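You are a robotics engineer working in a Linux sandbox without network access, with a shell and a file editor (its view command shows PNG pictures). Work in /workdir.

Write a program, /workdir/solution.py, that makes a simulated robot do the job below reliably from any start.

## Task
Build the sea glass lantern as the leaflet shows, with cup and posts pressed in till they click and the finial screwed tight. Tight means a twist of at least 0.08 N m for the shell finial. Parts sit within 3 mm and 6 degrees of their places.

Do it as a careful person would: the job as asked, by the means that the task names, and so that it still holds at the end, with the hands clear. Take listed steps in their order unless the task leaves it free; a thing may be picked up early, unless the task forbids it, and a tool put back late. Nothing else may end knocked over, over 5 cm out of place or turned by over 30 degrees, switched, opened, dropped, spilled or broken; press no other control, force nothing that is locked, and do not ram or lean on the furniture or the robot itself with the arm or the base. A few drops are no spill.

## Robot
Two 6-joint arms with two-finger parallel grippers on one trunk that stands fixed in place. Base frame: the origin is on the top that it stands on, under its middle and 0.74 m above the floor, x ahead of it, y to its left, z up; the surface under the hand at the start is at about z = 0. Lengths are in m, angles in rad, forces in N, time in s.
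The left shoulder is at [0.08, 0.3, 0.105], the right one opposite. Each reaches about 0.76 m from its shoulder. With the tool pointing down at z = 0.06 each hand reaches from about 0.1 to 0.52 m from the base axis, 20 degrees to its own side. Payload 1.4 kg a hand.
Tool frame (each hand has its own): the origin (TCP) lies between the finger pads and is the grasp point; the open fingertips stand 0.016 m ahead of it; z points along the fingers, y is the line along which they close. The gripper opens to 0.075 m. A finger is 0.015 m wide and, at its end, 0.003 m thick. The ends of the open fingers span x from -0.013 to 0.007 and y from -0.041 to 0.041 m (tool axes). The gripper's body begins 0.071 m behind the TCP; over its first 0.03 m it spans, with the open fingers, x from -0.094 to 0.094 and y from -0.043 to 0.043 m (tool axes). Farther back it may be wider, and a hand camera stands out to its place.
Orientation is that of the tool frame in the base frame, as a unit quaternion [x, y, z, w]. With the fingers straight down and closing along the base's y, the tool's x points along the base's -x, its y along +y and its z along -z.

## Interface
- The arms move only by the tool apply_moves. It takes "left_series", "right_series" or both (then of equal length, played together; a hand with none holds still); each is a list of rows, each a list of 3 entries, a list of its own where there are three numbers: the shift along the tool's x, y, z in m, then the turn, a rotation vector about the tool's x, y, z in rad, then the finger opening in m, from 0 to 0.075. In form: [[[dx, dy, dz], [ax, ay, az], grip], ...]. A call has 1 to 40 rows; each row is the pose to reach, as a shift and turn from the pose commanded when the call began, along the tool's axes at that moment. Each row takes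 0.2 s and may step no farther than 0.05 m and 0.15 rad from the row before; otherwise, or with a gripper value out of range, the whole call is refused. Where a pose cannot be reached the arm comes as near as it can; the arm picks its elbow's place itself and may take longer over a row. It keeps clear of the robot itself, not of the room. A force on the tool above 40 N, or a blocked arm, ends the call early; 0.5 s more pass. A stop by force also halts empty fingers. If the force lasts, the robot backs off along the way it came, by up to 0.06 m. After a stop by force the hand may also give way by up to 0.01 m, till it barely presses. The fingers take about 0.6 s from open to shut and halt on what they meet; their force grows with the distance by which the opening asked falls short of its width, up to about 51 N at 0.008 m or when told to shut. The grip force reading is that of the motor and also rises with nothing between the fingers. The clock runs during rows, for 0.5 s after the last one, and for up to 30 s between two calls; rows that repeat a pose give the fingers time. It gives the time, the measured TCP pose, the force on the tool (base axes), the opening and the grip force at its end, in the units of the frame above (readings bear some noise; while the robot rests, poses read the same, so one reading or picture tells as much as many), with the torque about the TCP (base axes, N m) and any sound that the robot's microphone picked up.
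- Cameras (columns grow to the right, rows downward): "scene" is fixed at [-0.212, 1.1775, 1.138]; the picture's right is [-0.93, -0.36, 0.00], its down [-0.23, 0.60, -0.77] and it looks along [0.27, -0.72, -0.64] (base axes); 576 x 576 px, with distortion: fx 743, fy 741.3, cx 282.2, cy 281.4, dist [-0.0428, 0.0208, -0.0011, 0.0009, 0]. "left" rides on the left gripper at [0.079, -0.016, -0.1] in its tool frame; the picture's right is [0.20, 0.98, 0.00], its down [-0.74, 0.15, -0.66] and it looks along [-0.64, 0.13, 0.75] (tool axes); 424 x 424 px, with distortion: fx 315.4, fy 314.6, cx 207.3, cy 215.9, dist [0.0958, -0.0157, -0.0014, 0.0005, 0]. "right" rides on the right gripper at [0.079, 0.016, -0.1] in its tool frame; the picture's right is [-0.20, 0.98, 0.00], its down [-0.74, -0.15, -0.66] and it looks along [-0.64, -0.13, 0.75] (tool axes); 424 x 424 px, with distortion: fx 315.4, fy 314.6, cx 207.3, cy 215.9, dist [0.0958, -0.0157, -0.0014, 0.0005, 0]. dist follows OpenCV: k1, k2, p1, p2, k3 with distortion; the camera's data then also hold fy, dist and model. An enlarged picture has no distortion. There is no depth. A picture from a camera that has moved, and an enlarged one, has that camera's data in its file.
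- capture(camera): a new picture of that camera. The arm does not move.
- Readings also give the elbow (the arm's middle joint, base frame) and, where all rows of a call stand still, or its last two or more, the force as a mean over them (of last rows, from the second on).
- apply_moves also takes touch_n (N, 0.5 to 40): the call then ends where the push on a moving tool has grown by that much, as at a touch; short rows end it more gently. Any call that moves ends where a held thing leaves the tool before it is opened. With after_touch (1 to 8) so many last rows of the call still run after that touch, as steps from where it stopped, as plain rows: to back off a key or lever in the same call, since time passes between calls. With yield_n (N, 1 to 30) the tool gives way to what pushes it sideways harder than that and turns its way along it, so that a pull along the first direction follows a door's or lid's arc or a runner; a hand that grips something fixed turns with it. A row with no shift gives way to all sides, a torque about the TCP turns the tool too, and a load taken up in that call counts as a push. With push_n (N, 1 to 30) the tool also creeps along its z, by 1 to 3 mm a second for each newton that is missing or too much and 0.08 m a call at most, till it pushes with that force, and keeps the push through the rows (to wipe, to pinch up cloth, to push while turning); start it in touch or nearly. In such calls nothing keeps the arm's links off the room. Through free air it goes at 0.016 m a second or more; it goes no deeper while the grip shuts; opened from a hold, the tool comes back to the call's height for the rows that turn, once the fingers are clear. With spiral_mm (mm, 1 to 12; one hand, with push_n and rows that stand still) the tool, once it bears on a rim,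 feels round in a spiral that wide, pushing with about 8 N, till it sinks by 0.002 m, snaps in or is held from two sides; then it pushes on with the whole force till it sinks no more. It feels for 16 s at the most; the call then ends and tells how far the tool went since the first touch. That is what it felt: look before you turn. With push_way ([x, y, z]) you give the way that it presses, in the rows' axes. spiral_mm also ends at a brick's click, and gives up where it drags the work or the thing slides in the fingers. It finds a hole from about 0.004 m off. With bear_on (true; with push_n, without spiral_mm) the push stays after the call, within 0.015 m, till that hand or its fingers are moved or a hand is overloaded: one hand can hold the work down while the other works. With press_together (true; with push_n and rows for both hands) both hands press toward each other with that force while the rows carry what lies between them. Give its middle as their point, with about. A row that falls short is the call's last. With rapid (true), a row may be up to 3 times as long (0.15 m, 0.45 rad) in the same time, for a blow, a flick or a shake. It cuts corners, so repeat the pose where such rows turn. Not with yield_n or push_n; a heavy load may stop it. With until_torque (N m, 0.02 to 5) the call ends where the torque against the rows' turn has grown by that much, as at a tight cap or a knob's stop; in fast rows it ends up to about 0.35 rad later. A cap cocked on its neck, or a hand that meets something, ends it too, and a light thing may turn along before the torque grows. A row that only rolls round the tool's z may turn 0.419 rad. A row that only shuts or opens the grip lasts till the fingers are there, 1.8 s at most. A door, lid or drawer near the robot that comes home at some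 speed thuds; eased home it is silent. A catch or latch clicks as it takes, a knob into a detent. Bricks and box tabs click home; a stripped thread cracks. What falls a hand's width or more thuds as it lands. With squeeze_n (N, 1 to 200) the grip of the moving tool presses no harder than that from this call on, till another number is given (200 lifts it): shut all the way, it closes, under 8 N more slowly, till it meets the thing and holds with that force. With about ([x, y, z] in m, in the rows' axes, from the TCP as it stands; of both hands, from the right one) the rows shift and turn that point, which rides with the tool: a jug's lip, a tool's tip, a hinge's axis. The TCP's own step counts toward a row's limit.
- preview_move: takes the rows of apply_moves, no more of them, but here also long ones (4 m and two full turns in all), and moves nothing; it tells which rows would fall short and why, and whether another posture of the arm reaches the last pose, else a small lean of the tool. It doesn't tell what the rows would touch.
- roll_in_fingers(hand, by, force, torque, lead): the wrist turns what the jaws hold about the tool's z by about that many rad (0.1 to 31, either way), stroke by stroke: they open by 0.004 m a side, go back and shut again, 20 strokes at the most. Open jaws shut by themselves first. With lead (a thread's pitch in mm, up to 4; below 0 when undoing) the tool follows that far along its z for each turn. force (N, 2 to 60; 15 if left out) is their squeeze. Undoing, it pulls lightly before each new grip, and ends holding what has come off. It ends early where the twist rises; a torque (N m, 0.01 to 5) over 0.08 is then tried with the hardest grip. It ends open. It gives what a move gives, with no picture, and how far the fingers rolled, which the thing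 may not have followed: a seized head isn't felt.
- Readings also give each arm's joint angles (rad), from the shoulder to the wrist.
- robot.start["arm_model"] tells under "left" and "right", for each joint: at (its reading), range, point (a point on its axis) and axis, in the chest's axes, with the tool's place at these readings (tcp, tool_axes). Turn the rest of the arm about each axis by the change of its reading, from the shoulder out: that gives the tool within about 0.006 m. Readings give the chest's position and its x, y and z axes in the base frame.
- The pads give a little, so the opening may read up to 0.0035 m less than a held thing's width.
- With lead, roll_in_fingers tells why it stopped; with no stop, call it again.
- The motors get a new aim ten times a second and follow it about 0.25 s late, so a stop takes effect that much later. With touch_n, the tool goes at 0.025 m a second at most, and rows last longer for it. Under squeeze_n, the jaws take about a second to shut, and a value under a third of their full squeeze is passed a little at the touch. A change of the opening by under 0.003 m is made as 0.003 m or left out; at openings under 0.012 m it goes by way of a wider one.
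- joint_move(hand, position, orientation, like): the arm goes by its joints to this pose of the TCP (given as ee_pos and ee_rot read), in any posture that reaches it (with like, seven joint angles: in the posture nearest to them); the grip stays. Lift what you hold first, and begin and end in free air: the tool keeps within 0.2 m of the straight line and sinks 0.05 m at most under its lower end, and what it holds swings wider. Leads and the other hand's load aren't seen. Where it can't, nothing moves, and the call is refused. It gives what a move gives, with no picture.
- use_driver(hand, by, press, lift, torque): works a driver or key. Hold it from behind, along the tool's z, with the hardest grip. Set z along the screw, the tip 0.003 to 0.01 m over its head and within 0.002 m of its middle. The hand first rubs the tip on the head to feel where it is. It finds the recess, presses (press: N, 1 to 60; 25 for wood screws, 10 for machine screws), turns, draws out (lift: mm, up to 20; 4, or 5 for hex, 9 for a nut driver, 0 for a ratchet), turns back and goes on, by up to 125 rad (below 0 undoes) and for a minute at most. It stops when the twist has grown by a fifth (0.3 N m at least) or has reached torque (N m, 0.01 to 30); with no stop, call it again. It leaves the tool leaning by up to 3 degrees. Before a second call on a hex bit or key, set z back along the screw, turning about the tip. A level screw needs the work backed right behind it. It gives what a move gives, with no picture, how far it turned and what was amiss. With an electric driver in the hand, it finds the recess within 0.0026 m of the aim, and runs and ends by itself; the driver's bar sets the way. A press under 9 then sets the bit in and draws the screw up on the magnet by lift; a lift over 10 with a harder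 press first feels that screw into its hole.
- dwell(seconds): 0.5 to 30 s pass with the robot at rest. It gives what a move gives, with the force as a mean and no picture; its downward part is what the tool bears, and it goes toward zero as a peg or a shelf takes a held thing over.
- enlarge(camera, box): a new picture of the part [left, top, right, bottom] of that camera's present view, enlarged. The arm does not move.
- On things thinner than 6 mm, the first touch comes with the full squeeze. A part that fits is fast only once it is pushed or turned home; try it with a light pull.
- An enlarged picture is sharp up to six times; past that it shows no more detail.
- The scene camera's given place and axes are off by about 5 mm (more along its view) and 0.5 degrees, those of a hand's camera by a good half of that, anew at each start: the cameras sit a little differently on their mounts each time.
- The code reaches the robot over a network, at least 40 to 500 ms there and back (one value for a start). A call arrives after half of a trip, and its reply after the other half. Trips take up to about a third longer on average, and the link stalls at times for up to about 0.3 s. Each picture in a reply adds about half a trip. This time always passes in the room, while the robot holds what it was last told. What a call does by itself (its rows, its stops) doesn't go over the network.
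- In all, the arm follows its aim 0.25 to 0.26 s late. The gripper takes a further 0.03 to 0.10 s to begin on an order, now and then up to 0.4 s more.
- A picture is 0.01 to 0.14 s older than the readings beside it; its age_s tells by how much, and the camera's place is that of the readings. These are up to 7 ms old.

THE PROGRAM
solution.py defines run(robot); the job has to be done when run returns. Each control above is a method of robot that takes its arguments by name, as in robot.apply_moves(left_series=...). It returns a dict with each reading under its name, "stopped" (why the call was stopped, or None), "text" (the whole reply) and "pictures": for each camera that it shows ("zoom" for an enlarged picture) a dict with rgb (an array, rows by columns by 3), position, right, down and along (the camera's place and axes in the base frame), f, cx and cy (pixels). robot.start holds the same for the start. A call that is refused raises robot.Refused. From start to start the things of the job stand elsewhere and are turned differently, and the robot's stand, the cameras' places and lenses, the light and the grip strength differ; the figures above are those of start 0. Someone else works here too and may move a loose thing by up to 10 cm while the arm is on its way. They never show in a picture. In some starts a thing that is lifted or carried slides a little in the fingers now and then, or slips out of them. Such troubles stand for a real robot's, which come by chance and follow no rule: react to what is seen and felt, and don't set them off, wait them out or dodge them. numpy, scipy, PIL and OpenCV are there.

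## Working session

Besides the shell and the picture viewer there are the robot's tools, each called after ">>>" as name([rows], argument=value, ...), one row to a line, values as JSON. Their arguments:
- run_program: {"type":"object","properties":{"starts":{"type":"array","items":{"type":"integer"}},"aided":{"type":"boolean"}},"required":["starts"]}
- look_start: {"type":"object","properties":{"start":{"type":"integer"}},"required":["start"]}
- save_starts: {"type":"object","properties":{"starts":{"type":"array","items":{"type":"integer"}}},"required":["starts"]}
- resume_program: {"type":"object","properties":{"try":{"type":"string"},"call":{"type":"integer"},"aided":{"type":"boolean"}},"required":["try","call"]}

Start 0 reads:
clock: 0.0
left_ee_pos: [0.3959, 0.2959, 0.1214]
left_ee_rot: [-0.002, 1.0, -0.003, -0.005]
left_force: [-0.5, -1.0, -1.3]
left_ft_torque: [-0.01, 0.01, -0.01]
left_finger_gap: 0.075
left_grasp_force: 0.0
left_joint angles: [0.009, 0.433, 0.0, 1.311, 1.408, 1.566, 0.01]
left_elbow: [0.1912, 0.2989, 0.345]
right_ee_pos: [0.3968, -0.2961, 0.1248]
right_ee_rot: [0.002, 1.0, 0.004, -0.008]
right_force: [-0.2, -0.2, -0.6]
right_ft_torque: [0.0, -0.04, -0.02]
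right_finger_gap: 0.075
right_grasp_force: 0.0
right_joint angles: [0.007, 0.442, 0.0, 1.286, 1.428, 1.564, 0.01]
right_elbow: [0.1932, -0.299, 0.3441]
chest position: [0.0, -0.0, 0.1052]
chest axes: [[1.0, 0.0, 0.0], [0.0, 1.0, 0.0], [0.0, 0.0, 1.0]]
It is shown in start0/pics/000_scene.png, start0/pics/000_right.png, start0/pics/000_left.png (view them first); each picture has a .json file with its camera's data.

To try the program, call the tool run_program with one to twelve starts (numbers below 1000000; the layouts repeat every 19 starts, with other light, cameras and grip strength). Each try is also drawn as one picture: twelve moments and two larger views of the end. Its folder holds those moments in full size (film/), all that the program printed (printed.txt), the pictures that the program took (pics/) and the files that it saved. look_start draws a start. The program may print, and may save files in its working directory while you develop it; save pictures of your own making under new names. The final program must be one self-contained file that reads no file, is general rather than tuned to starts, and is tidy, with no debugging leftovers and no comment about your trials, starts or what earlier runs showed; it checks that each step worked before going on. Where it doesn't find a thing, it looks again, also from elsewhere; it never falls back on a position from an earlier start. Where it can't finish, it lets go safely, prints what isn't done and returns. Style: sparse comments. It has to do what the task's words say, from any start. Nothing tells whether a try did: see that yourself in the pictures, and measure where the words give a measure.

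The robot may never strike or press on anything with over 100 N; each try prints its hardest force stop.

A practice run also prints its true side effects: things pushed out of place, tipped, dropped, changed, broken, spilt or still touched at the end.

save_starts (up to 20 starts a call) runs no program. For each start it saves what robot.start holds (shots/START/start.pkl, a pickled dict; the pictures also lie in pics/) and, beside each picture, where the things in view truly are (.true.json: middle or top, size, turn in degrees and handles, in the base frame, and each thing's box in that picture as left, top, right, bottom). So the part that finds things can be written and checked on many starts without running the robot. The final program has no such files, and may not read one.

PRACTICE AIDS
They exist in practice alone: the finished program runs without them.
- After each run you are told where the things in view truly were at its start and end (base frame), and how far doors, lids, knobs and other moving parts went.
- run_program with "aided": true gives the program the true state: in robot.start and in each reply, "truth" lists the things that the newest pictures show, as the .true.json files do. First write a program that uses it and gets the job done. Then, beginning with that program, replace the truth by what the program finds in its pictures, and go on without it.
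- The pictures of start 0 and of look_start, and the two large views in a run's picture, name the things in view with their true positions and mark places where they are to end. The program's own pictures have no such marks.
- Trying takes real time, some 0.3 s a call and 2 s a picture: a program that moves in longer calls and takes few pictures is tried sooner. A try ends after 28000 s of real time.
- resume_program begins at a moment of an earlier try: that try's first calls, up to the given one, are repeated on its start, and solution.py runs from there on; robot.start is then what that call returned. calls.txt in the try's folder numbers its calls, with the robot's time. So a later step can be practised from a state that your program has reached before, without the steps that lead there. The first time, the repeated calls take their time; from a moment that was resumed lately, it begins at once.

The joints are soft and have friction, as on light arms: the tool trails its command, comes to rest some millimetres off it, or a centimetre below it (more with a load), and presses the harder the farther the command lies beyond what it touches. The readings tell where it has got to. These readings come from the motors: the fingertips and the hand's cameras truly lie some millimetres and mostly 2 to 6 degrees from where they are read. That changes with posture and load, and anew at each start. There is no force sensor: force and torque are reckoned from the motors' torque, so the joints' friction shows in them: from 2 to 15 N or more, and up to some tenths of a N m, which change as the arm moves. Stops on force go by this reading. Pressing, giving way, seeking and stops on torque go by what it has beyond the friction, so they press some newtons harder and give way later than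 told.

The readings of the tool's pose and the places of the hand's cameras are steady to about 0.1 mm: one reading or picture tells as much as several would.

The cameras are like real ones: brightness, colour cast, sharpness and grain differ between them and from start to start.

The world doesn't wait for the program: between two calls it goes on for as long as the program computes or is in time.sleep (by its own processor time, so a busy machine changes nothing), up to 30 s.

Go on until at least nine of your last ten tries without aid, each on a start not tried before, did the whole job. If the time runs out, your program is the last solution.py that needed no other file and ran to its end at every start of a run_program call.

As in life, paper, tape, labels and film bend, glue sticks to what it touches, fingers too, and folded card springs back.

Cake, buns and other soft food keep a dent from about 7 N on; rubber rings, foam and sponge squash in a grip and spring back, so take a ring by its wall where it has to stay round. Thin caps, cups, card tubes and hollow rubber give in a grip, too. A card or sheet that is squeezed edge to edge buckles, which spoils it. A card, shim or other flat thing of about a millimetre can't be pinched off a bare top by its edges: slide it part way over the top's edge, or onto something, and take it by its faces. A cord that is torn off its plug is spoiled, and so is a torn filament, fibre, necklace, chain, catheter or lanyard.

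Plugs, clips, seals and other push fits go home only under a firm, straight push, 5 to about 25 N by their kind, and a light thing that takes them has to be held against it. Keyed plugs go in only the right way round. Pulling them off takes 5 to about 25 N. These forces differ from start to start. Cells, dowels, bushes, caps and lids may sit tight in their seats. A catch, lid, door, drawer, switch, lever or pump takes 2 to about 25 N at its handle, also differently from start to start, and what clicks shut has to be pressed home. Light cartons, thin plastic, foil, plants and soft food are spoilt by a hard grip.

```bash
cd /workdir; ls -laR . | head -50; cat start0/pics/*.json; nproc; free -g; python3 -V; pip list 2>/dev/null | head -50
```

```text
.:
total 16
drwxr-xr-x  4 agent agent 4096 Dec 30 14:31 .
drwxr-xr-x 22 root  root  4096 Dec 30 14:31 ..
drwxr-xr-x  2 agent agent 4096 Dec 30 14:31 pics
drwxr-xr-x  3 agent agent 4096 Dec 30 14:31 start0

./pics:
total 8
drwxr-xr-x 2 agent agent 4096 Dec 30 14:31 .
drwxr-xr-x 4 agent agent 4096 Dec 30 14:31 ..

./start0:
total 12
drwxr-xr-x 3 agent agent 4096 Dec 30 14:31 .
drwxr-xr-x 4 agent agent 4096 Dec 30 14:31 ..
drwxr-xr-x 2 agent agent 4096 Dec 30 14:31 pics

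./start0/pics:
total 960
drwxr-xr-x 2 agent agent   4096 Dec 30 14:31 .
drwxr-xr-x 3 agent agent   4096 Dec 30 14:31 ..
-rw-r--r-- 1 agent agent    276 Jan  1  1970 000_left.json
-rw-r--r-- 1 agent agent 244443 Jan  1  1970 000_left.png
-rw-r--r-- 1 agent agent    278 Jan  1  1970 000_right.json
-rw-r--r-- 1 agent agent 218250 Jan  1  1970 000_right.png
-rw-r--r-- 1 agent agent    277 Jan  1  1970 000_scene.json
-rw-r--r-- 1 agent agent 494223 Jan  1  1970 000_scene.png
{"position": [0.3189, 0.2798, 0.2219], "right": [-0.2057, 0.9786, -0.0038], "down": [0.7463, 0.1594, 0.6463], "along": [0.633, 0.1301, -0.7632], "f": 315.4, "cx": 207.3, "cy": 215.9, "fy": 314.6, "dist": [0.0958, -0.0157, -0.0014, 0.0005, 0], "model": "radial", "age_s": 0.11}{"position": [0.3193, -0.2798, 0.2253], "right": [0.2058, 0.9786, 0.0023], "down": [0.7487, -0.159, 0.6436], "along": [0.6302, -0.1307, -0.7653], "f": 315.4, "cx": 207.3, "cy": 215.9, "fy": 314.6, "dist": [0.0958, -0.0157, -0.0014, 0.0005, 0], "model": "radial", "age_s": 0.125}{"position": [-0.212, 1.1775, 1.138], "right": [-0.9339, -0.3577, 0.0], "down": [-0.2292, 0.5985, -0.7676], "along": [0.2745, -0.7168, -0.6409], "f": 743.0, "cx": 282.2, "cy": 281.4, "fy": 741.3, "dist": [-0.0428, 0.0208, -0.0011, 0.0009, 0], "model": "radial", "age_s": 0.109}2
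               total        used        free      shared  buff/cache   available
Mem:               3           0           3           0           0           3
Swap:              0           0           0
Python 3.13.15
```

View /workdir/start0/pics/000_scene.png

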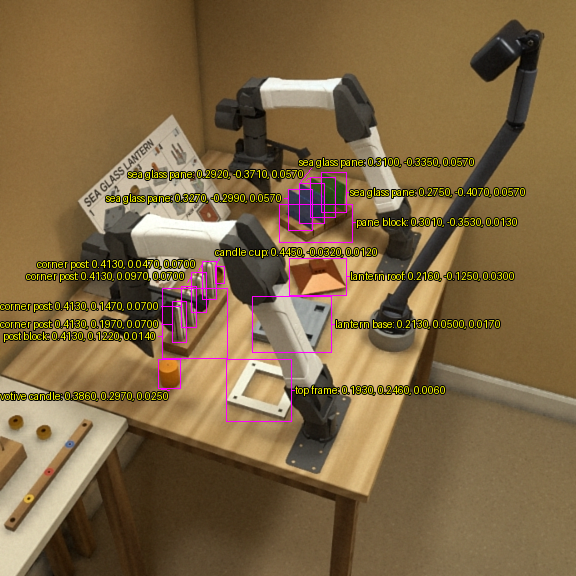

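View /workdir/start0/pics/000_left.png

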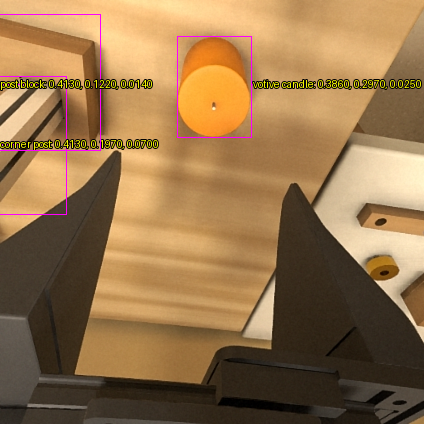

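View /workdir/start0/pics/000_right.png

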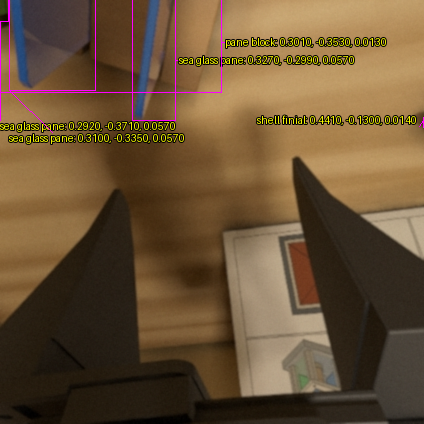

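>>> save_starts(starts=[0,1,2,3,4,5,6,7,8,9,10,11,12,13,14,15,16,17,18])

```text
shots/0: start.pkl, pics/000_scene.true.json, pics/000_right.true.json, pics/000_left.true.json
shots/1: start.pkl, pics/000_scene.true.json, pics/000_right.true.json, pics/000_left.true.json
shots/2: start.pkl, pics/000_scene.true.json, pics/000_right.true.json, pics/000_left.true.json
shots/3: start.pkl, pics/000_scene.true.json, pics/000_right.true.json, pics/000_left.true.json
shots/4: start.pkl, pics/000_scene.true.json, pics/000_right.true.json, pics/000_left.true.json
shots/5: start.pkl, pics/000_scene.true.json, pics/000_right.true.json, pics/000_left.true.json
shots/6: start.pkl, pics/000_scene.true.json, pics/000_right.true.json, pics/000_left.true.json
shots/7: start.pkl, pics/000_scene.true.json, pics/000_right.true.json, pics/000_left.true.json
shots/8: start.pkl, pics/000_scene.true.json, pics/000_right.true.json, pics/000_left.true.json
shots/9: start.pkl, pics/000_scene.true.json, pics/000_right.true.json, pics/000_left.true.json
shots/10: start.pkl, pics/000_scene.true.json, pics/000_right.true.json, pics/000_left.true.json
shots/11: start.pkl, pics/000_scene.true.json, pics/000_right.true.json, pics/000_left.true.json
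shots/12: start.pkl, pics/000_scene.true.json, pics/000_right.true.json, pics/000_left.true.json
shots/13: start.pkl, pics/000_scene.true.json, pics/000_right.true.json, pics/000_left.true.json
shots/14: start.pkl, pics/000_scene.true.json, pics/000_right.true.json, pics/000_left.true.json
shots/15: start.pkl, pics/000_scene.true.json, pics/000_right.true.json, pics/000_left.true.json
shots/16: start.pkl, pics/000_scene.true.json, pics/000_right.true.json, pics/000_left.true.json
shots/17: start.pkl, pics/000_scene.true.json, pics/000_right.true.json, pics/000_left.true.json
shots/18: start.pkl, pics/000_scene.true.json, pics/000_right.true.json, pics/000_left.true.json
```

```bash
cd /workdir; python3 -c "
import numpy, scipy, cv2, PIL
print(numpy.__version__, scipy.__version__, cv2.__version__, PIL.__version__)
"; python3 -c "import matplotlib" ; python3 -c "import torch"; python3 -c "import sklearn"; which gcc g++ cc; ls shots shots/0 shots/0/pics; cat shots/0/pics/*scene.true.json
```

```text
2.3.5 1.16.1 4.12.0 12.3.0
shots:
0
1
10
11
12
13
14
15
16
17
18
2
3
4
5
6
7
8
9

shots/0:
pics
start.pkl

shots/0/pics:
000_left.json
000_left.png
000_left.true.json
000_right.json
000_right.png
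000_right.true.json
000_scene.json
000_scene.png
000_scene.true.json
{"time_s": 0.0, "things": [{"name": "lantern base", "centre": [0.213, 0.05, 0.017], "size": [0.14, 0.14, 0.033], "yaw": 94.0, "tilt": 0, "foot_top_z": [0.0, 0.033], "box": [252, 296, 331, 352]}, {"name": "sea glass pane", "centre": [0.327, -0.299, 0.057], "size": [0.087, 0.003, 0.098], "yaw": -26.0, "tilt": 0, "foot_top_z": [0.008, 0.106], "box": [288, 189, 312, 230]}, {"name": "sea glass pane", "centre": [0.292, -0.371, 0.057], "size": [0.087, 0.003, 0.098], "yaw": -26.0, "tilt": 0, "foot_top_z": [0.008, 0.106], "box": [310, 177, 335, 217]}, {"name": "sea glass pane", "centre": [0.31, -0.335, 0.057], "size": [0.087, 0.003, 0.098], "yaw": -26.0, "tilt": 0, "foot_top_z": [0.008, 0.106], "box": [299, 183, 324, 223]}, {"name": "sea glass pane", "centre": [0.275, -0.407, 0.057], "size": [0.087, 0.003, 0.098], "yaw": -26.0, "tilt": 0, "foot_top_z": [0.008, 0.106], "box": [321, 172, 346, 212]}, {"name": "votive candle", "centre": [0.386, 0.297, 0.025], "size": [0.04, 0.04, 0.05], "yaw": 121.0, "tilt": 0, "foot_top_z": [0.0, 0.05], "box": [158, 359, 180, 388]}, {"name": "top frame", "centre": [0.193, 0.246, 0.006], "size": [0.122, 0.122, 0.012], "yaw": 1.0, "tilt": 0, "foot_top_z": [0.0, 0.012], "box": [226, 359, 291, 421]}, {"name": "lantern roof", "centre": [0.216, -0.125, 0.03], "size": [0.11, 0.11, 0.059], "yaw": -54.0, "tilt": 0, "foot_top_z": [0.0, 0.059], "box": [289, 258, 346, 295]}, {"name": "corner post", "centre": [0.413, 0.197, 0.07], "size": [0.02, 0.02, 0.124], "yaw": -90.0, "tilt": 0, "foot_top_z": [0.008, 0.132], "box": [172, 301, 186, 342]}, {"name": "corner post", "centre": [0.413, 0.147, 0.07], "size": [0.02, 0.02, 0.124], "yaw": -90.0, "tilt": 0, "foot_top_z": [0.008, 0.132], "box": [181, 286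, 196, 327]}, {"name": "corner post", "centre": [0.413, 0.097, 0.07], "size": [0.02, 0.02, 0.124], "yaw": -90.0, "tilt": 0, "foot_top_z": [0.008, 0.132], "box": [191, 272, 206, 312]}, {"name": "corner post", "centre": [0.413, 0.047, 0.07], "size": [0.02, 0.02, 0.124], "yaw": -90.0, "tilt": 0, "foot_top_z": [0.008, 0.132], "box": [202, 261, 216, 299]}, {"name": "candle cup", "centre": [0.445, -0.032, 0.012], "size": [0.047, 0.047, 0.024], "yaw": 79.0, "tilt": 0, "foot_top_z": [0.0, 0.024], "box": [215, 266, 224, 283]}, {"name": "shell finial", "centre": [0.441, -0.13, 0.014], "size": [0.028, 0.028, 0.044], "yaw": 75.0, "tilt": 90, "foot_top_z": [0.0, 0.028]}, {"name": "pane block", "centre": [0.301, -0.353, 0.013], "size": [0.17, 0.104, 0.026], "yaw": -116.0, "tilt": 0, "foot_top_z": [0.0, 0.026], "box": [279, 204, 352, 242]}, {"name": "post block", "centre": [0.413, 0.122, 0.014], "size": [0.2, 0.06, 0.028], "yaw": -90.0, "tilt": 0, "foot_top_z": [0.0, 0.028], "box": [162, 288, 227, 358]}]}Traceback (most recent call last):
  File "<string>", line 1, in <module>
    import matplotlib
ModuleNotFoundError: No module named 'matplotlib'
Traceback (most recent call last):
  File "<string>", line 1, in <module>
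    import torch
ModuleNotFoundError: No module named 'torch'
Traceback (most recent call last):
  File "<string>", line 1, in <module>
    import sklearn
ModuleNotFoundError: No module named 'sklearn'
which: no gcc in (/usr/local/sbin:/usr/local/bin:/usr/sbin:/usr/bin:/sbin:/bin)
which: no g++ in (/usr/local/sbin:/usr/local/bin:/usr/sbin:/usr/bin:/sbin:/bin)
which: no cc in (/usr/local/sbin:/usr/local/bin:/usr/sbin:/usr/bin:/sbin:/bin)
```

```bash
cd /workdir; cat > tools_layouts.py <<'E'
import json,pickle
for s in range(19):
    t=json.load(open(f'shots/{s}/pics/000_scene.true.json'))['things']
    print('--- start',s)
    seen={}
    for x in t:
        seen.setdefault(x['name'],[]).append(x)
    for n,l in seen.items():
        print('  %-16s'%n, ' | '.join('%s y%.0f t%.0f'%(x['centre'],x['yaw'],x['tilt']) for x in l), l[0]['size'])
d=pickle.load(open('shots/0/start.pkl','rb'))
for k,v in d.items():
    if k=='pictures':
        for c,p in v.items(): print(c,{a:(b if a!='rgb' else b.shape) for a,b in p.items()})
    else: print(k,repr(v))
E
python3 tools_layouts.py
```

```text
--- start 0
  lantern base     [0.213, 0.05, 0.017] y94 t0 [0.14, 0.14, 0.033]
  sea glass pane   [0.327, -0.299, 0.057] y-26 t0 | [0.292, -0.371, 0.057] y-26 t0 | [0.31, -0.335, 0.057] y-26 t0 | [0.275, -0.407, 0.057] y-26 t0 [0.087, 0.003, 0.098]
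  votive candle    [0.386, 0.297, 0.025] y121 t0 [0.04, 0.04, 0.05]
  top frame        [0.193, 0.246, 0.006] y1 t0 [0.122, 0.122, 0.012]
  lantern roof     [0.216, -0.125, 0.03] y-54 t0 [0.11, 0.11, 0.059]
  corner post      [0.413, 0.197, 0.07] y-90 t0 | [0.413, 0.147, 0.07] y-90 t0 | [0.413, 0.097, 0.07] y-90 t0 | [0.413, 0.047, 0.07] y-90 t0 [0.02, 0.02, 0.124]
  candle cup       [0.445, -0.032, 0.012] y79 t0 [0.047, 0.047, 0.024]
  shell finial     [0.441, -0.13, 0.014] y75 t90 [0.028, 0.028, 0.044]
  pane block       [0.301, -0.353, 0.013] y-116 t0 [0.17, 0.104, 0.026]
  post block       [0.413, 0.122, 0.014] y-90 t0 [0.2, 0.06, 0.028]
--- start 1
  lantern base     [0.331, -0.098, 0.017] y-101 t0 [0.14, 0.14, 0.033]
  sea glass pane   [0.449, -0.323, 0.057] y1 t0 | [0.451, -0.403, 0.057] y1 t0 | [0.45, -0.363, 0.057] y1 t0 | [0.452, -0.443, 0.057] y1 t0 [0.087, 0.003, 0.098]
  votive candle    [0.317, 0.035, 0.025] y-177 t0 [0.04, 0.04, 0.05]
  top frame        [0.294, 0.229, 0.006] y45 t0 [0.122, 0.122, 0.012]
  lantern roof     [0.322, -0.347, 0.03] y0 t0 [0.11, 0.11, 0.059]
  corner post      [0.461, 0.186, 0.07] y-100 t0 | [0.453, 0.137, 0.07] y-100 t0 | [0.444, 0.088, 0.07] y-100 t0 | [0.435, 0.039, 0.07] y-100 t0 [0.02, 0.02, 0.124]
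  candle cup       [0.152, 0.011, 0.012] y44 t0 [0.047, 0.047, 0.024]
  shell finial     [0.315, -0.475, 0.014] y107 t90 [0.028, 0.028, 0.044]
  post block       [0.448, 0.112, 0.014] y-100 t0 [0.2, 0.06, 0.028]
  pane block       [0.451, -0.383, 0.013] y-89 t0 [0.17, 0.104, 0.026]
--- start 2
  lantern base     [0.203, -0.104, 0.017] y6 t0 [0.14, 0.14, 0.033]
  sea glass pane   [0.421, -0.287, 0.057] y13 t0 | [0.439, -0.365, 0.057] y13 t0 | [0.43, -0.326, 0.057] y13 t0 | [0.448, -0.404, 0.057] y13 t0 [0.087, 0.003, 0.098]
  votive candle    [0.24, 0.032, 0.025] y-134 t0 [0.04, 0.04, 0.05]
  top frame        [0.201, 0.213, 0.006] y83 t0 [0.122, 0.122, 0.012]
  lantern roof     [0.183, -0.277, 0.03] y-173 t0 [0.11, 0.11, 0.059]
  corner post      [0.377, 0.188, 0.07] y-100 t0 | [0.369, 0.139, 0.07] y-100 t0 | [0.36, 0.09, 0.07] y-100 t0 | [0.352, 0.04, 0.07] y-100 t0 [0.02, 0.02, 0.124]
  candle cup       [0.408, -0.159, 0.012] y162 t0 [0.047, 0.047, 0.024]
  shell finial     [0.317, -0.3, 0.014] y-106 t90 [0.028, 0.028, 0.044]
  pane block       [0.435, -0.345, 0.013] y-77 t0 [0.17, 0.104, 0.026]
  post block       [0.364, 0.114, 0.014] y-100 t0 [0.2, 0.06, 0.028]
--- start 3
  lantern base     [0.184, -0.022, 0.017] y-82 t0 [0.14, 0.14, 0.033]
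  sea glass pane   [0.425, -0.232, 0.057] y-9 t0 | [0.412, -0.311, 0.057] y-9 t0 | [0.419, -0.271, 0.057] y-9 t0 | [0.406, -0.35, 0.057] y-9 t0 [0.087, 0.003, 0.098]
  votive candle    [0.16, 0.22, 0.025] y99 t0 [0.04, 0.04, 0.05]
  top frame        [0.219, 0.346, 0.006] y151 t0 [0.122, 0.122, 0.012]
  lantern roof     [0.402, -0.033, 0.03] y85 t0 [0.11, 0.11, 0.059]
  corner post      [0.456, 0.254, 0.07] y-109 t0 | [0.44, 0.206, 0.07] y-109 t0 | [0.424, 0.159, 0.07] y-109 t0 | [0.408, 0.111, 0.07] y-109 t0 [0.02, 0.02, 0.124]
  candle cup       [0.292, 0.125, 0.012] y-119 t0 [0.047, 0.047, 0.024]
  shell finial     [0.292, -0.211, 0.014] y-61 t90 [0.028, 0.028, 0.044]
  pane block       [0.416, -0.291, 0.013] y-99 t0 [0.17, 0.104, 0.026]
  post block       [0.432, 0.182, 0.014] y-109 t0 [0.2, 0.06, 0.028]
--- start 4
  lantern base     [0.259, -0.081, 0.017] y-131 t0 [0.14, 0.14, 0.033]
  sea glass pane   [0.442, -0.192, 0.057] y-1 t0 | [0.44, -0.272, 0.057] y-1 t0 | [0.441, -0.232, 0.057] y-1 t0 | [0.439, -0.312, 0.057] y-1 t0 [0.087, 0.003, 0.098]
  votive candle    [0.241, 0.094, 0.025] y-68 t0 [0.04, 0.04, 0.05]
  top frame        [0.218, 0.315, 0.006] y-3 t0 [0.122, 0.122, 0.012]
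  lantern roof     [0.282, -0.287, 0.03] y-2 t0 [0.11, 0.11, 0.059]
  corner post      [0.407, 0.208, 0.07] y-83 t0 | [0.412, 0.158, 0.07] y-83 t0 | [0.418, 0.109, 0.07] y-83 t0 | [0.424, 0.059, 0.07] y-83 t0 [0.02, 0.02, 0.124]
  candle cup       [0.442, -0.044, 0.012] y89 t0 [0.047, 0.047, 0.024]
  shell finial     [0.475, -0.465, 0.014] y-96 t90 [0.028, 0.028, 0.044]
  pane block       [0.44, -0.252, 0.013] y-91 t0 [0.17, 0.104, 0.026]
  post block       [0.415, 0.134, 0.014] y-83 t0 [0.2, 0.06, 0.028]
--- start 5
  lantern base     [0.248, -0.122, 0.017] y23 t0 [0.14, 0.14, 0.033]
  sea glass pane   [0.391, -0.284, 0.057] y-9 t0 | [0.378, -0.362, 0.057] y-9 t0 | [0.385, -0.323, 0.057] y-9 t0 | [0.372, -0.402, 0.057] y-9 t0 [0.087, 0.003, 0.098]
  votive candle    [0.351, 0.052, 0.025] y4 t0 [0.04, 0.04, 0.05]
  top frame        [0.185, 0.19, 0.006] y-77 t0 [0.122, 0.122, 0.012]
  lantern roof     [0.211, -0.364, 0.03] y100 t0 [0.11, 0.11, 0.059]
  corner post      [0.34, 0.293, 0.07] y-97 t0 | [0.334, 0.244, 0.07] y-97 t0 | [0.329, 0.194, 0.07] y-97 t0 | [0.323, 0.144, 0.07] y-97 t0 [0.02, 0.02, 0.124]
  candle cup       [0.442, -0.099, 0.012] y3 t0 [0.047, 0.047, 0.024]
  pane block       [0.381, -0.343, 0.013] y-99 t0 [0.17, 0.104, 0.026]
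  post block       [0.332, 0.219, 0.014] y-97 t0 [0.2, 0.06, 0.028]
  lantern leaflet  [0.603, -0.112, 0.133] y-88 t0 [0.42, 0.193, 0.265]
--- start 6
  lantern base     [0.297, 0.06, 0.017] y152 t0 [0.14, 0.14, 0.033]
  sea glass pane   [0.447, -0.183, 0.057] y-22 t0 | [0.417, -0.259, 0.057] y-22 t2 | [0.432, -0.221, 0.057] y-22 t0 | [0.402, -0.295, 0.057] y-22 t0 [0.087, 0.003, 0.098]
  votive candle    [0.19, 0.216, 0.025] y116 t0 [0.04, 0.04, 0.05]
  top frame        [0.21, 0.405, 0.006] y66 t0 [0.122, 0.122, 0.012]
  lantern roof     [0.209, -0.153, 0.03] y-172 t0 [0.11, 0.11, 0.059]
  corner post      [0.415, 0.38, 0.07] y-117 t0 | [0.393, 0.335, 0.07] y-117 t0 | [0.37, 0.291, 0.07] y-117 t0 | [0.348, 0.246, 0.07] y-117 t0 [0.02, 0.02, 0.124]
  candle cup       [0.467, -0.041, 0.012] y111 t0 [0.047, 0.047, 0.024]
  shell finial     [0.565, -0.286, 0.014] y-55 t90 [0.028, 0.028, 0.044]
  pane block       [0.425, -0.239, 0.013] y-112 t0 [0.17, 0.104, 0.026]
  post block       [0.381, 0.313, 0.014] y-117 t0 [0.2, 0.06, 0.028]
--- start 7
  lantern base     [0.158, -0.079, 0.017] y-10 t0 [0.14, 0.14, 0.033]
  sea glass pane   [0.366, -0.308, 0.057] y6 t0 | [0.374, -0.388, 0.057] y6 t0 | [0.37, -0.348, 0.057] y6 t0 | [0.378, -0.428, 0.057] y6 t0 [0.087, 0.003, 0.098]
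  votive candle    [0.509, 0.174, 0.025] y-62 t0 [0.04, 0.04, 0.05]
  top frame        [0.187, 0.149, 0.006] y-48 t0 [0.122, 0.122, 0.012]
  lantern roof     [0.23, -0.299, 0.03] y10 t0 [0.11, 0.11, 0.059]
  corner post      [0.393, 0.286, 0.07] y-100 t0 | [0.384, 0.237, 0.07] y-100 t0 | [0.376, 0.188, 0.07] y-100 t0 | [0.368, 0.138, 0.07] y-100 t0 [0.02, 0.02, 0.124]
  candle cup       [0.424, 0.023, 0.012] y92 t0 [0.047, 0.047, 0.024]
  shell finial     [0.356, -0.176, 0.014] y-21 t90 [0.028, 0.028, 0.044]
  pane block       [0.372, -0.368, 0.013] y-84 t0 [0.17, 0.104, 0.026]
  post block       [0.38, 0.212, 0.014] y-100 t0 [0.2, 0.06, 0.028]
--- start 8
  lantern base     [0.335, -0.05, 0.017] y-3 t0 [0.14, 0.14, 0.033]
  sea glass pane   [0.451, -0.305, 0.057] y-9 t0 | [0.438, -0.384, 0.057] y-9 t0 | [0.445, -0.344, 0.057] y-9 t0 | [0.432, -0.423, 0.057] y-9 t0 [0.087, 0.003, 0.098]
  votive candle    [0.481, 0.247, 0.025] y5 t0 [0.04, 0.04, 0.05]
  top frame        [0.22, 0.228, 0.006] y104 t0 [0.122, 0.122, 0.012]
  lantern roof     [0.292, -0.278, 0.03] y-94 t0 [0.11, 0.11, 0.059]
  corner post      [0.401, 0.293, 0.07] y-98 t0 | [0.394, 0.244, 0.07] y-98 t1 | [0.387, 0.194, 0.07] y-98 t0 | [0.38, 0.145, 0.07] y-98 t0 [0.02, 0.02, 0.124]
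  candle cup       [0.473, -0.111, 0.012] y-20 t0 [0.047, 0.047, 0.024]
  shell finial     [0.113, -0.186, 0.014] y-25 t90 [0.028, 0.028, 0.044]
  pane block       [0.441, -0.364, 0.013] y-99 t0 [0.17, 0.104, 0.026]
  post block       [0.391, 0.219, 0.014] y-98 t0 [0.2, 0.06, 0.028]
--- start 9
  lantern base     [0.284, -0.199, 0.017] y84 t0 [0.14, 0.14, 0.033]
  sea glass pane   [0.36, -0.345, 0.057] y0 t0 | [0.36, -0.425, 0.057] y0 t0 | [0.36, -0.385, 0.057] y0 t0 | [0.361, -0.465, 0.057] y0 t0 [0.087, 0.003, 0.098]
  top frame        [0.228, 0.206, 0.006] y30 t0 [0.122, 0.122, 0.012]
  lantern roof     [0.206, -0.368, 0.03] y113 t0 [0.11, 0.11, 0.059]
  corner post      [0.424, 0.238, 0.07] y-106 t0 | [0.41, 0.19, 0.07] y-106 t0 | [0.396, 0.142, 0.07] y-106 t0 | [0.382, 0.094, 0.07] y-106 t0 [0.02, 0.02, 0.124]
  candle cup       [0.27, -0.016, 0.012] y174 t0 [0.047, 0.047, 0.024]
  shell finial     [0.603, -0.475, 0.014] y-172 t90 [0.028, 0.028, 0.044]
  post block       [0.403, 0.166, 0.014] y-106 t0 [0.2, 0.06, 0.028]
  pane block       [0.36, -0.405, 0.013] y-90 t0 [0.17, 0.104, 0.026]
  thumb nut        [0.545, 0.51, 0.008] y90 t0 [0.028, 0.028, 0.015]
--- start 10
  lantern base     [0.343, 0.023, 0.017] y-111 t0 [0.14, 0.14, 0.033]
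  sea glass pane   [0.434, -0.21, 0.057] y-7 t0 | [0.424, -0.289, 0.057] y-7 t0 | [0.429, -0.249, 0.057] y-7 t0 | [0.419, -0.329, 0.057] y-7 t0 [0.087, 0.003, 0.098]
  votive candle    [0.471, 0.128, 0.025] y10 t0 [0.04, 0.04, 0.05]
  top frame        [0.239, 0.359, 0.006] y-97 t0 [0.122, 0.122, 0.012]
  lantern roof     [0.143, -0.078, 0.03] y-60 t0 [0.11, 0.11, 0.059]
  corner post      [0.392, 0.329, 0.07] y-87 t0 | [0.395, 0.279, 0.07] y-87 t0 | [0.398, 0.229, 0.07] y-87 t0 | [0.401, 0.179, 0.07] y-87 t0 [0.02, 0.02, 0.124]
  candle cup       [0.392, -0.116, 0.012] y112 t0 [0.047, 0.047, 0.024]
  shell finial     [0.261, -0.224, 0.014] y-81 t90 [0.028, 0.028, 0.044]
  pane block       [0.426, -0.269, 0.013] y-97 t0 [0.17, 0.104, 0.026]
  post block       [0.396, 0.254, 0.014] y-87 t0 [0.2, 0.06, 0.028]
--- start 11
  lantern base     [0.366, 0.029, 0.017] y91 t0 [0.14, 0.14, 0.033]
  sea glass pane   [0.446, -0.186, 0.057] y-15 t0 | [0.425, -0.263, 0.057] y-15 t0 | [0.436, -0.224, 0.057] y-15 t0 | [0.415, -0.302, 0.057] y-15 t0 [0.087, 0.003, 0.098]
  top frame        [0.216, 0.369, 0.006] y-140 t0 [0.122, 0.122, 0.012]
  lantern roof     [0.214, -0.364, 0.03] y103 t0 [0.11, 0.11, 0.059]
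  corner post      [0.419, 0.366, 0.07] y-84 t0 | [0.425, 0.316, 0.07] y-84 t0 | [0.43, 0.267, 0.07] y-84 t0 | [0.435, 0.217, 0.07] y-84 t0 [0.02, 0.02, 0.124]
  candle cup       [0.274, -0.145, 0.012] y-91 t0 [0.047, 0.047, 0.024]
  shell finial     [0.131, -0.24, 0.014] y164 t90 [0.028, 0.028, 0.044]
  post block       [0.427, 0.292, 0.014] y-84 t0 [0.2, 0.06, 0.028]
  pane block       [0.43, -0.244, 0.013] y-105 t0 [0.17, 0.104, 0.026]
  lantern leaflet  [0.616, 0.019, 0.133] y-90 t0 [0.42, 0.193, 0.265]
--- start 12
  lantern base     [0.381, -0.127, 0.017] y169 t0 [0.14, 0.14, 0.033]
  sea glass pane   [0.448, -0.296, 0.057] y-17 t0 | [0.425, -0.373, 0.057] y-17 t0 | [0.436, -0.335, 0.057] y-17 t0 | [0.414, -0.411, 0.057] y-17 t0 [0.087, 0.003, 0.098]
  votive candle    [0.546, 0.243, 0.025] y-154 t0 [0.04, 0.04, 0.05]
  top frame        [0.261, 0.264, 0.006] y-137 t0 [0.122, 0.122, 0.012]
  lantern roof     [0.192, -0.197, 0.03] y81 t0 [0.11, 0.11, 0.059]
  corner post      [0.404, 0.284, 0.07] y-92 t0 | [0.403, 0.234, 0.07] y-92 t0 | [0.401, 0.184, 0.07] y-92 t0 | [0.399, 0.134, 0.07] y-92 t0 [0.02, 0.02, 0.124]
  candle cup       [0.203, -0.01, 0.012] y-116 t0 [0.047, 0.047, 0.024]
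  shell finial     [0.296, -0.374, 0.014] y127 t90 [0.028, 0.028, 0.044]
  pane block       [0.431, -0.354, 0.013] y-107 t0 [0.17, 0.104, 0.026]
  post block       [0.402, 0.209, 0.014] y-92 t0 [0.2, 0.06, 0.028]
--- start 13
  lantern base     [0.371, 0.022, 0.017] y-55 t0 [0.14, 0.14, 0.033]
  sea glass pane   [0.319, -0.143, 0.057] y6 t0 | [0.327, -0.223, 0.057] y6 t0 | [0.323, -0.183, 0.057] y6 t0 | [0.331, -0.262, 0.057] y6 t0 [0.087, 0.003, 0.098]
  votive candle    [0.115, 0.092, 0.025] y175 t0 [0.04, 0.04, 0.05]
  top frame        [0.209, 0.384, 0.006] y63 t0 [0.122, 0.122, 0.012]
  lantern roof     [0.111, -0.102, 0.03] y-6 t0 [0.11, 0.11, 0.059]
  corner post      [0.416, 0.372, 0.07] y-75 t0 | [0.429, 0.323, 0.07] y-75 t0 | [0.442, 0.275, 0.07] y-75 t0 | [0.455, 0.227, 0.07] y-75 t0 [0.02, 0.02, 0.124]
  candle cup       [0.222, 0.234, 0.012] y-8 t0 [0.047, 0.047, 0.024]
  shell finial     [0.57, -0.289, 0.014] y170 t90 [0.028, 0.028, 0.044]
  post block       [0.436, 0.299, 0.014] y-75 t0 [0.2, 0.06, 0.028]
  pane block       [0.325, -0.203, 0.013] y-84 t0 [0.17, 0.104, 0.026]
--- start 14
  lantern base     [0.347, -0.046, 0.017] y172 t0 [0.14, 0.14, 0.033]
  sea glass pane   [0.414, -0.268, 0.057] y4 t0 | [0.42, -0.348, 0.057] y4 t0 | [0.417, -0.308, 0.057] y4 t0 | [0.423, -0.388, 0.057] y4 t0 [0.087, 0.003, 0.098]
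  votive candle    [0.158, -0.087, 0.025] y90 t0 [0.04, 0.04, 0.05]
  top frame        [0.258, 0.209, 0.006] y37 t0 [0.122, 0.122, 0.012]
  lantern roof     [0.268, -0.262, 0.03] y148 t0 [0.11, 0.11, 0.059]
  corner post      [0.452, 0.269, 0.07] y-101 t0 | [0.443, 0.22, 0.07] y-101 t0 | [0.433, 0.171, 0.07] y-101 t0 [0.02, 0.02, 0.124]
  candle cup       [0.203, 0.355, 0.012] y-117 t0 [0.047, 0.047, 0.024]
  shell finial     [0.549, -0.371, 0.014] y-45 t90 [0.028, 0.028, 0.044]
  pane block       [0.418, -0.328, 0.013] y-86 t0 [0.17, 0.104, 0.026]
  post block       [0.438, 0.195, 0.014] y-101 t0 [0.2, 0.06, 0.028]
  thumb nut        [0.545, 0.51, 0.008] y90 t0 [0.028, 0.028, 0.015]
--- start 15
  lantern base     [0.323, -0.076, 0.017] y84 t0 [0.14, 0.14, 0.033]
  sea glass pane   [0.449, -0.291, 0.057] y-4 t0 | [0.444, -0.371, 0.057] y-4 t0 | [0.447, -0.331, 0.057] y-4 t0 | [0.442, -0.411, 0.057] y-4 t0 [0.087, 0.003, 0.098]
  votive candle    [0.32, 0.169, 0.025] y-72 t0 [0.04, 0.04, 0.05]
  top frame        [0.204, 0.224, 0.006] y99 t0 [0.122, 0.122, 0.012]
  lantern roof     [0.203, -0.238, 0.03] y163 t0 [0.11, 0.11, 0.059]
  corner post      [0.411, 0.28, 0.07] y-91 t0 | [0.41, 0.23, 0.07] y-91 t0 | [0.409, 0.18, 0.07] y-91 t0 | [0.409, 0.13, 0.07] y-91 t0 [0.02, 0.02, 0.124]
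  candle cup       [0.529, 0.202, 0.012] y173 t0 [0.047, 0.047, 0.024]
  shell finial     [0.264, -0.465, 0.014] y50 t90 [0.028, 0.028, 0.044]
  pane block       [0.445, -0.351, 0.013] y-94 t0 [0.17, 0.104, 0.026]
  post block       [0.41, 0.205, 0.014] y-91 t0 [0.2, 0.06, 0.028]
--- start 16
  lantern base     [0.257, 0.028, 0.017] y-75 t0 [0.14, 0.14, 0.033]
  sea glass pane   [0.417, -0.204, 0.057] y5 t0 | [0.425, -0.284, 0.057] y5 t0 | [0.421, -0.244, 0.057] y5 t0 | [0.428, -0.324, 0.057] y5 t0 [0.087, 0.003, 0.098]
  votive candle    [0.055, 0.102, 0.025] y-48 t0 [0.04, 0.04, 0.05]
  top frame        [0.213, 0.377, 0.006] y-3 t0 [0.122, 0.122, 0.012]
  lantern roof     [0.237, -0.212, 0.03] y68 t0 [0.11, 0.11, 0.059]
  corner post      [0.429, 0.369, 0.07] y-74 t0 | [0.443, 0.321, 0.07] y-74 t0 | [0.456, 0.272, 0.07] y-74 t0 | [0.47, 0.224, 0.07] y-74 t0 [0.02, 0.02, 0.124]
  candle cup       [0.417, 0.076, 0.012] y-69 t0 [0.047, 0.047, 0.024]
  shell finial     [0.174, -0.363, 0.014] y-157 t90 [0.028, 0.028, 0.044]
  pane block       [0.423, -0.264, 0.013] y-85 t0 [0.17, 0.104, 0.026]
  post block       [0.449, 0.297, 0.014] y-74 t0 [0.2, 0.06, 0.028]
--- start 17
  lantern base     [0.336, -0.113, 0.017] y9 t0 [0.14, 0.14, 0.033]
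  sea glass pane   [0.426, -0.268, 0.057] y8 t0 | [0.437, -0.348, 0.057] y8 t0 | [0.431, -0.308, 0.057] y8 t0 | [0.443, -0.387, 0.057] y8 t0 [0.087, 0.003, 0.098]
  votive candle    [0.241, 0.043, 0.025] y156 t0 [0.04, 0.04, 0.05]
  top frame        [0.258, 0.275, 0.006] y54 t0 [0.122, 0.122, 0.012]
  lantern roof     [0.298, -0.363, 0.03] y178 t0 [0.11, 0.11, 0.059]
  corner post      [0.404, 0.181, 0.07] y-92 t0 | [0.402, 0.131, 0.07] y-92 t0 | [0.4, 0.081, 0.07] y-92 t0 [0.02, 0.02, 0.124]
  candle cup       [0.155, -0.119, 0.012] y-84 t0 [0.047, 0.047, 0.024]
  shell finial     [0.158, -0.385, 0.014] y-86 t90 [0.028, 0.028, 0.044]
  post block       [0.401, 0.106, 0.014] y-92 t0 [0.2, 0.06, 0.028]
  thumb nut        [0.545, 0.51, 0.008] y90 t0 [0.028, 0.028, 0.015]
  pane block       [0.434, -0.328, 0.013] y-82 t0 [0.17, 0.104, 0.026]
--- start 18
  lantern base     [0.367, 0.038, 0.017] y-98 t0 [0.14, 0.14, 0.033]
  sea glass pane   [0.42, -0.155, 0.057] y7 t0 | [0.43, -0.235, 0.057] y7 t0 | [0.425, -0.195, 0.057] y7 t0 | [0.435, -0.274, 0.057] y7 t0 [0.087, 0.003, 0.098]
  votive candle    [0.188, 0.031, 0.025] y-30 t0 [0.04, 0.04, 0.05]
  top frame        [0.237, 0.377, 0.006] y-75 t0 [0.122, 0.122, 0.012]
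  lantern roof     [0.162, -0.098, 0.03] y40 t0 [0.11, 0.11, 0.059]
  corner post      [0.417, 0.334, 0.07] y-101 t0 | [0.408, 0.285, 0.07] y-101 t0 | [0.399, 0.236, 0.07] y-101 t0 | [0.389, 0.187, 0.07] y-101 t0 [0.02, 0.02, 0.124]
  candle cup       [0.227, 0.157, 0.012] y137 t0 [0.047, 0.047, 0.024]
  shell finial     [0.145, -0.301, 0.014] y-157 t90 [0.028, 0.028, 0.044]
  pane block       [0.428, -0.215, 0.013] y-83 t0 [0.17, 0.104, 0.026]
  post block       [0.403, 0.26, 0.014] y-101 t0 [0.2, 0.06, 0.028]
stopped None
text 'clock: 0.0\nleft_ee_pos: [0.3959, 0.2959, 0.1214]\nleft_ee_rot: [-0.002, 1.0, -0.003, -0.005]\nleft_force: [-0.5, -1.0, -1.3]\nleft_ft_torque: [-0.01, 0.01, -0.01]\nleft_finger_gap: 0.075\nleft_grasp_force: 0.0\nleft_joint angles: [0.009, 0.433, 0.0, 1.311, 1.408, 1.566, 0.01]\nleft_elbow: [0.1912, 0.2989, 0.345]\nright_ee_pos: [0.3968, -0.2961, 0.1248]\nright_ee_rot: [0.002, 1.0, 0.004, -0.008]\nright_force: [-0.2, -0.2, -0.6]\nright_ft_torque: [0.0, -0.04, -0.02]\nright_finger_gap: 0.075\nright_grasp_force: 0.0\nright_joint angles: [0.007, 0.442, 0.0, 1.286, 1.428, 1.564, 0.01]\nright_elbow: [0.1932, -0.299, 0.3441]\nchest position: [0.0, -0.0, 0.1052]\nchest axes: [[1.0, 0.0, 0.0], [0.0, 1.0, 0.0], [0.0, 0.0, 1.0]]'
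clock 0.0
left_ee_pos [0.3959, 0.2959, 0.1214]
left_ee_rot [-0.002, 1.0, -0.003, -0.005]
left_force [-0.5, -1.0, -1.3]
left_ft_torque [-0.01, 0.01, -0.01]
left_finger_gap 0.075
left_grasp_force 0.0
left_joint angles [0.009, 0.433, 0.0, 1.311, 1.408, 1.566, 0.01]
left_elbow [0.1912, 0.2989, 0.345]
right_ee_pos [0.3968, -0.2961, 0.1248]
right_ee_rot [0.002, 1.0, 0.004, -0.008]
right_force [-0.2, -0.2, -0.6]
right_ft_torque [0.0, -0.04, -0.02]
right_finger_gap 0.075
right_grasp_force 0.0
right_joint angles [0.007, 0.442, 0.0, 1.286, 1.428, 1.564, 0.01]
right_elbow [0.1932, -0.299, 0.3441]
chest position [0.0, -0.0, 0.1052]
chest axes [[1.0, 0.0, 0.0], [0.0, 1.0, 0.0], [0.0, 0.0, 1.0]]
scene {'position': array([-0.212 ,  1.1775,  1.138 ]), 'right': array([-0.9339, -0.3577,  0.    ]), 'down': array([-0.2292,  0.5985, -0.7676]), 'along': array([ 0.2745, -0.7168, -0.6409]), 'f': 743.0, 'cx': 282.2, 'cy': 281.4, 'fy': 741.3, 'dist': array([-0.0428,  0.0208, -0.0011,  0.0009,  0.    ]), 'model': 'radial', 'age_s': 0.109, 'rgb': (576, 576, 3)}
right {'position': array([ 0.3193, -0.2798,  0.2253]), 'right': array([0.2058, 0.9786, 0.0023]), 'down': array([ 0.7487, -0.159 ,  0.6436]), 'along': array([ 0.6302, -0.1307, -0.7653]), 'f': 315.4, 'cx': 207.3, 'cy': 215.9, 'fy': 314.6, 'dist': array([ 0.0958, -0.0157, -0.0014,  0.0005,  0.    ]), 'model': 'radial', 'age_s': 0.125, 'rgb': (424, 424, 3)}
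left {'position': array([0.3189, 0.2798, 0.2219]), 'right': array([-0.2057,  0.9786, -0.0038]), 'down': array([0.7463, 0.1594, 0.6463]), 'along': array([ 0.633 ,  0.1301, -0.7632]), 'f': 315.4, 'cx': 207.3, 'cy': 215.9, 'fy': 314.6, 'dist': array([ 0.0958, -0.0157, -0.0014,  0.0005,  0.    ]), 'model': 'radial', 'age_s': 0.11, 'rgb': (424, 424, 3)}
arm_model {'left': {'at': [0.00803, 0.43354, 0.0, 1.31144, 1.40761, 1.56469, 0.011], 'range': [[-2.58309, 3.01942], [-1.53589, 2.05949], [0.0, 0.0], [0.03491, 3.05433], [-1.53589, 1.53589], [0.03491, 3.10669], [-2.05949, 2.05949]], 'point': [[0.06, 0.3, -0.0409], [0.08, 0.2998, 0.0], [0.08, 0.2998, 0.0], [0.1909, 0.2989, 0.2396], [0.4426, 0.2969, 0.2562], [0.4813, 0.2966, 0.1818], [0.4414, 0.2967, 0.1469]], 'axis': [[0.0, 0.0, -1.0], [0.008, 1.0, 0.0], [0.0, 0.0, 0.0], [0.008, 1.0, 0.0], [0.008, 1.0, 0.0], [0.9999, -0.008, -0.0111], [0.0112, 0.006, 0.9999]], 'slides': [False, False, False, False, False, False, False], 'tcp': [0.3959, 0.2958, 0.0164], 'tool_axes': [[-0.9999, -0.003, 0.0112], [-0.0031, 1.0, -0.006], [-0.0112, -0.006, -0.9999]]}, 'right': {'at': [0.00716, 0.44244, 0.0, 1.28613, 1.42785, 1.56416, 0.01012], 'range': [[-2.58309, 3.01942], [-1.53589, 2.05949], [0.0, 0.0], [0.03491, 3.05433], [-1.53589, 1.53589], [0.03491, 3.10669], [-2.05949, 2.05949]], 'point': [[0.06, -0.3, -0.0409], [0.08, -0.2998, 0.0], [0.08, -0.2998, 0.0], [0.193, -0.299, 0.2386], [0.4444, -0.2972, 0.2594], [0.4828, -0.297, 0.1848], [0.4428, -0.297, 0.1501]], 'axis': [[0.0, 0.0, 1.0], [-0.0071, 1.0, 0.0], [0.0, 0.0, 0.0], [-0.0071, 1.0, 0.0], [-0.0071, 1.0, 0.0], [-0.9999, -0.0071, 0.0149], [-0.0149, 0.0065, -0.9999]], 'slides': [False, False, False, False, False, False, False], 'tcp': [0.3968, -0.296, 0.0198], 'tool_axes': [[-0.9999, 0.003, 0.015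], [0.0031, 1.0, 0.0065], [-0.0149, 0.0065, -0.9999]]}}
```

```bash
cd /workdir; python3 -c "
import pickle,numpy as np,cv2
ims=[pickle.load(open(f'shots/{s}/start.pkl','rb'))['pictures']['scene']['rgb'] for s in range(19)]
ims.append(np.zeros_like(ims[0]))
for k in range(0,20,6):
    l=ims[k:k+6]
    while len(l)<6:l.append(np.zeros_like(ims[0]))
    cv2.imwrite(f'pics/scenes{k}.png',np.vstack([np.hstack(l[:3]),np.hstack(l[3:])])[...,::-1])
"
```

```text
(no output)
```

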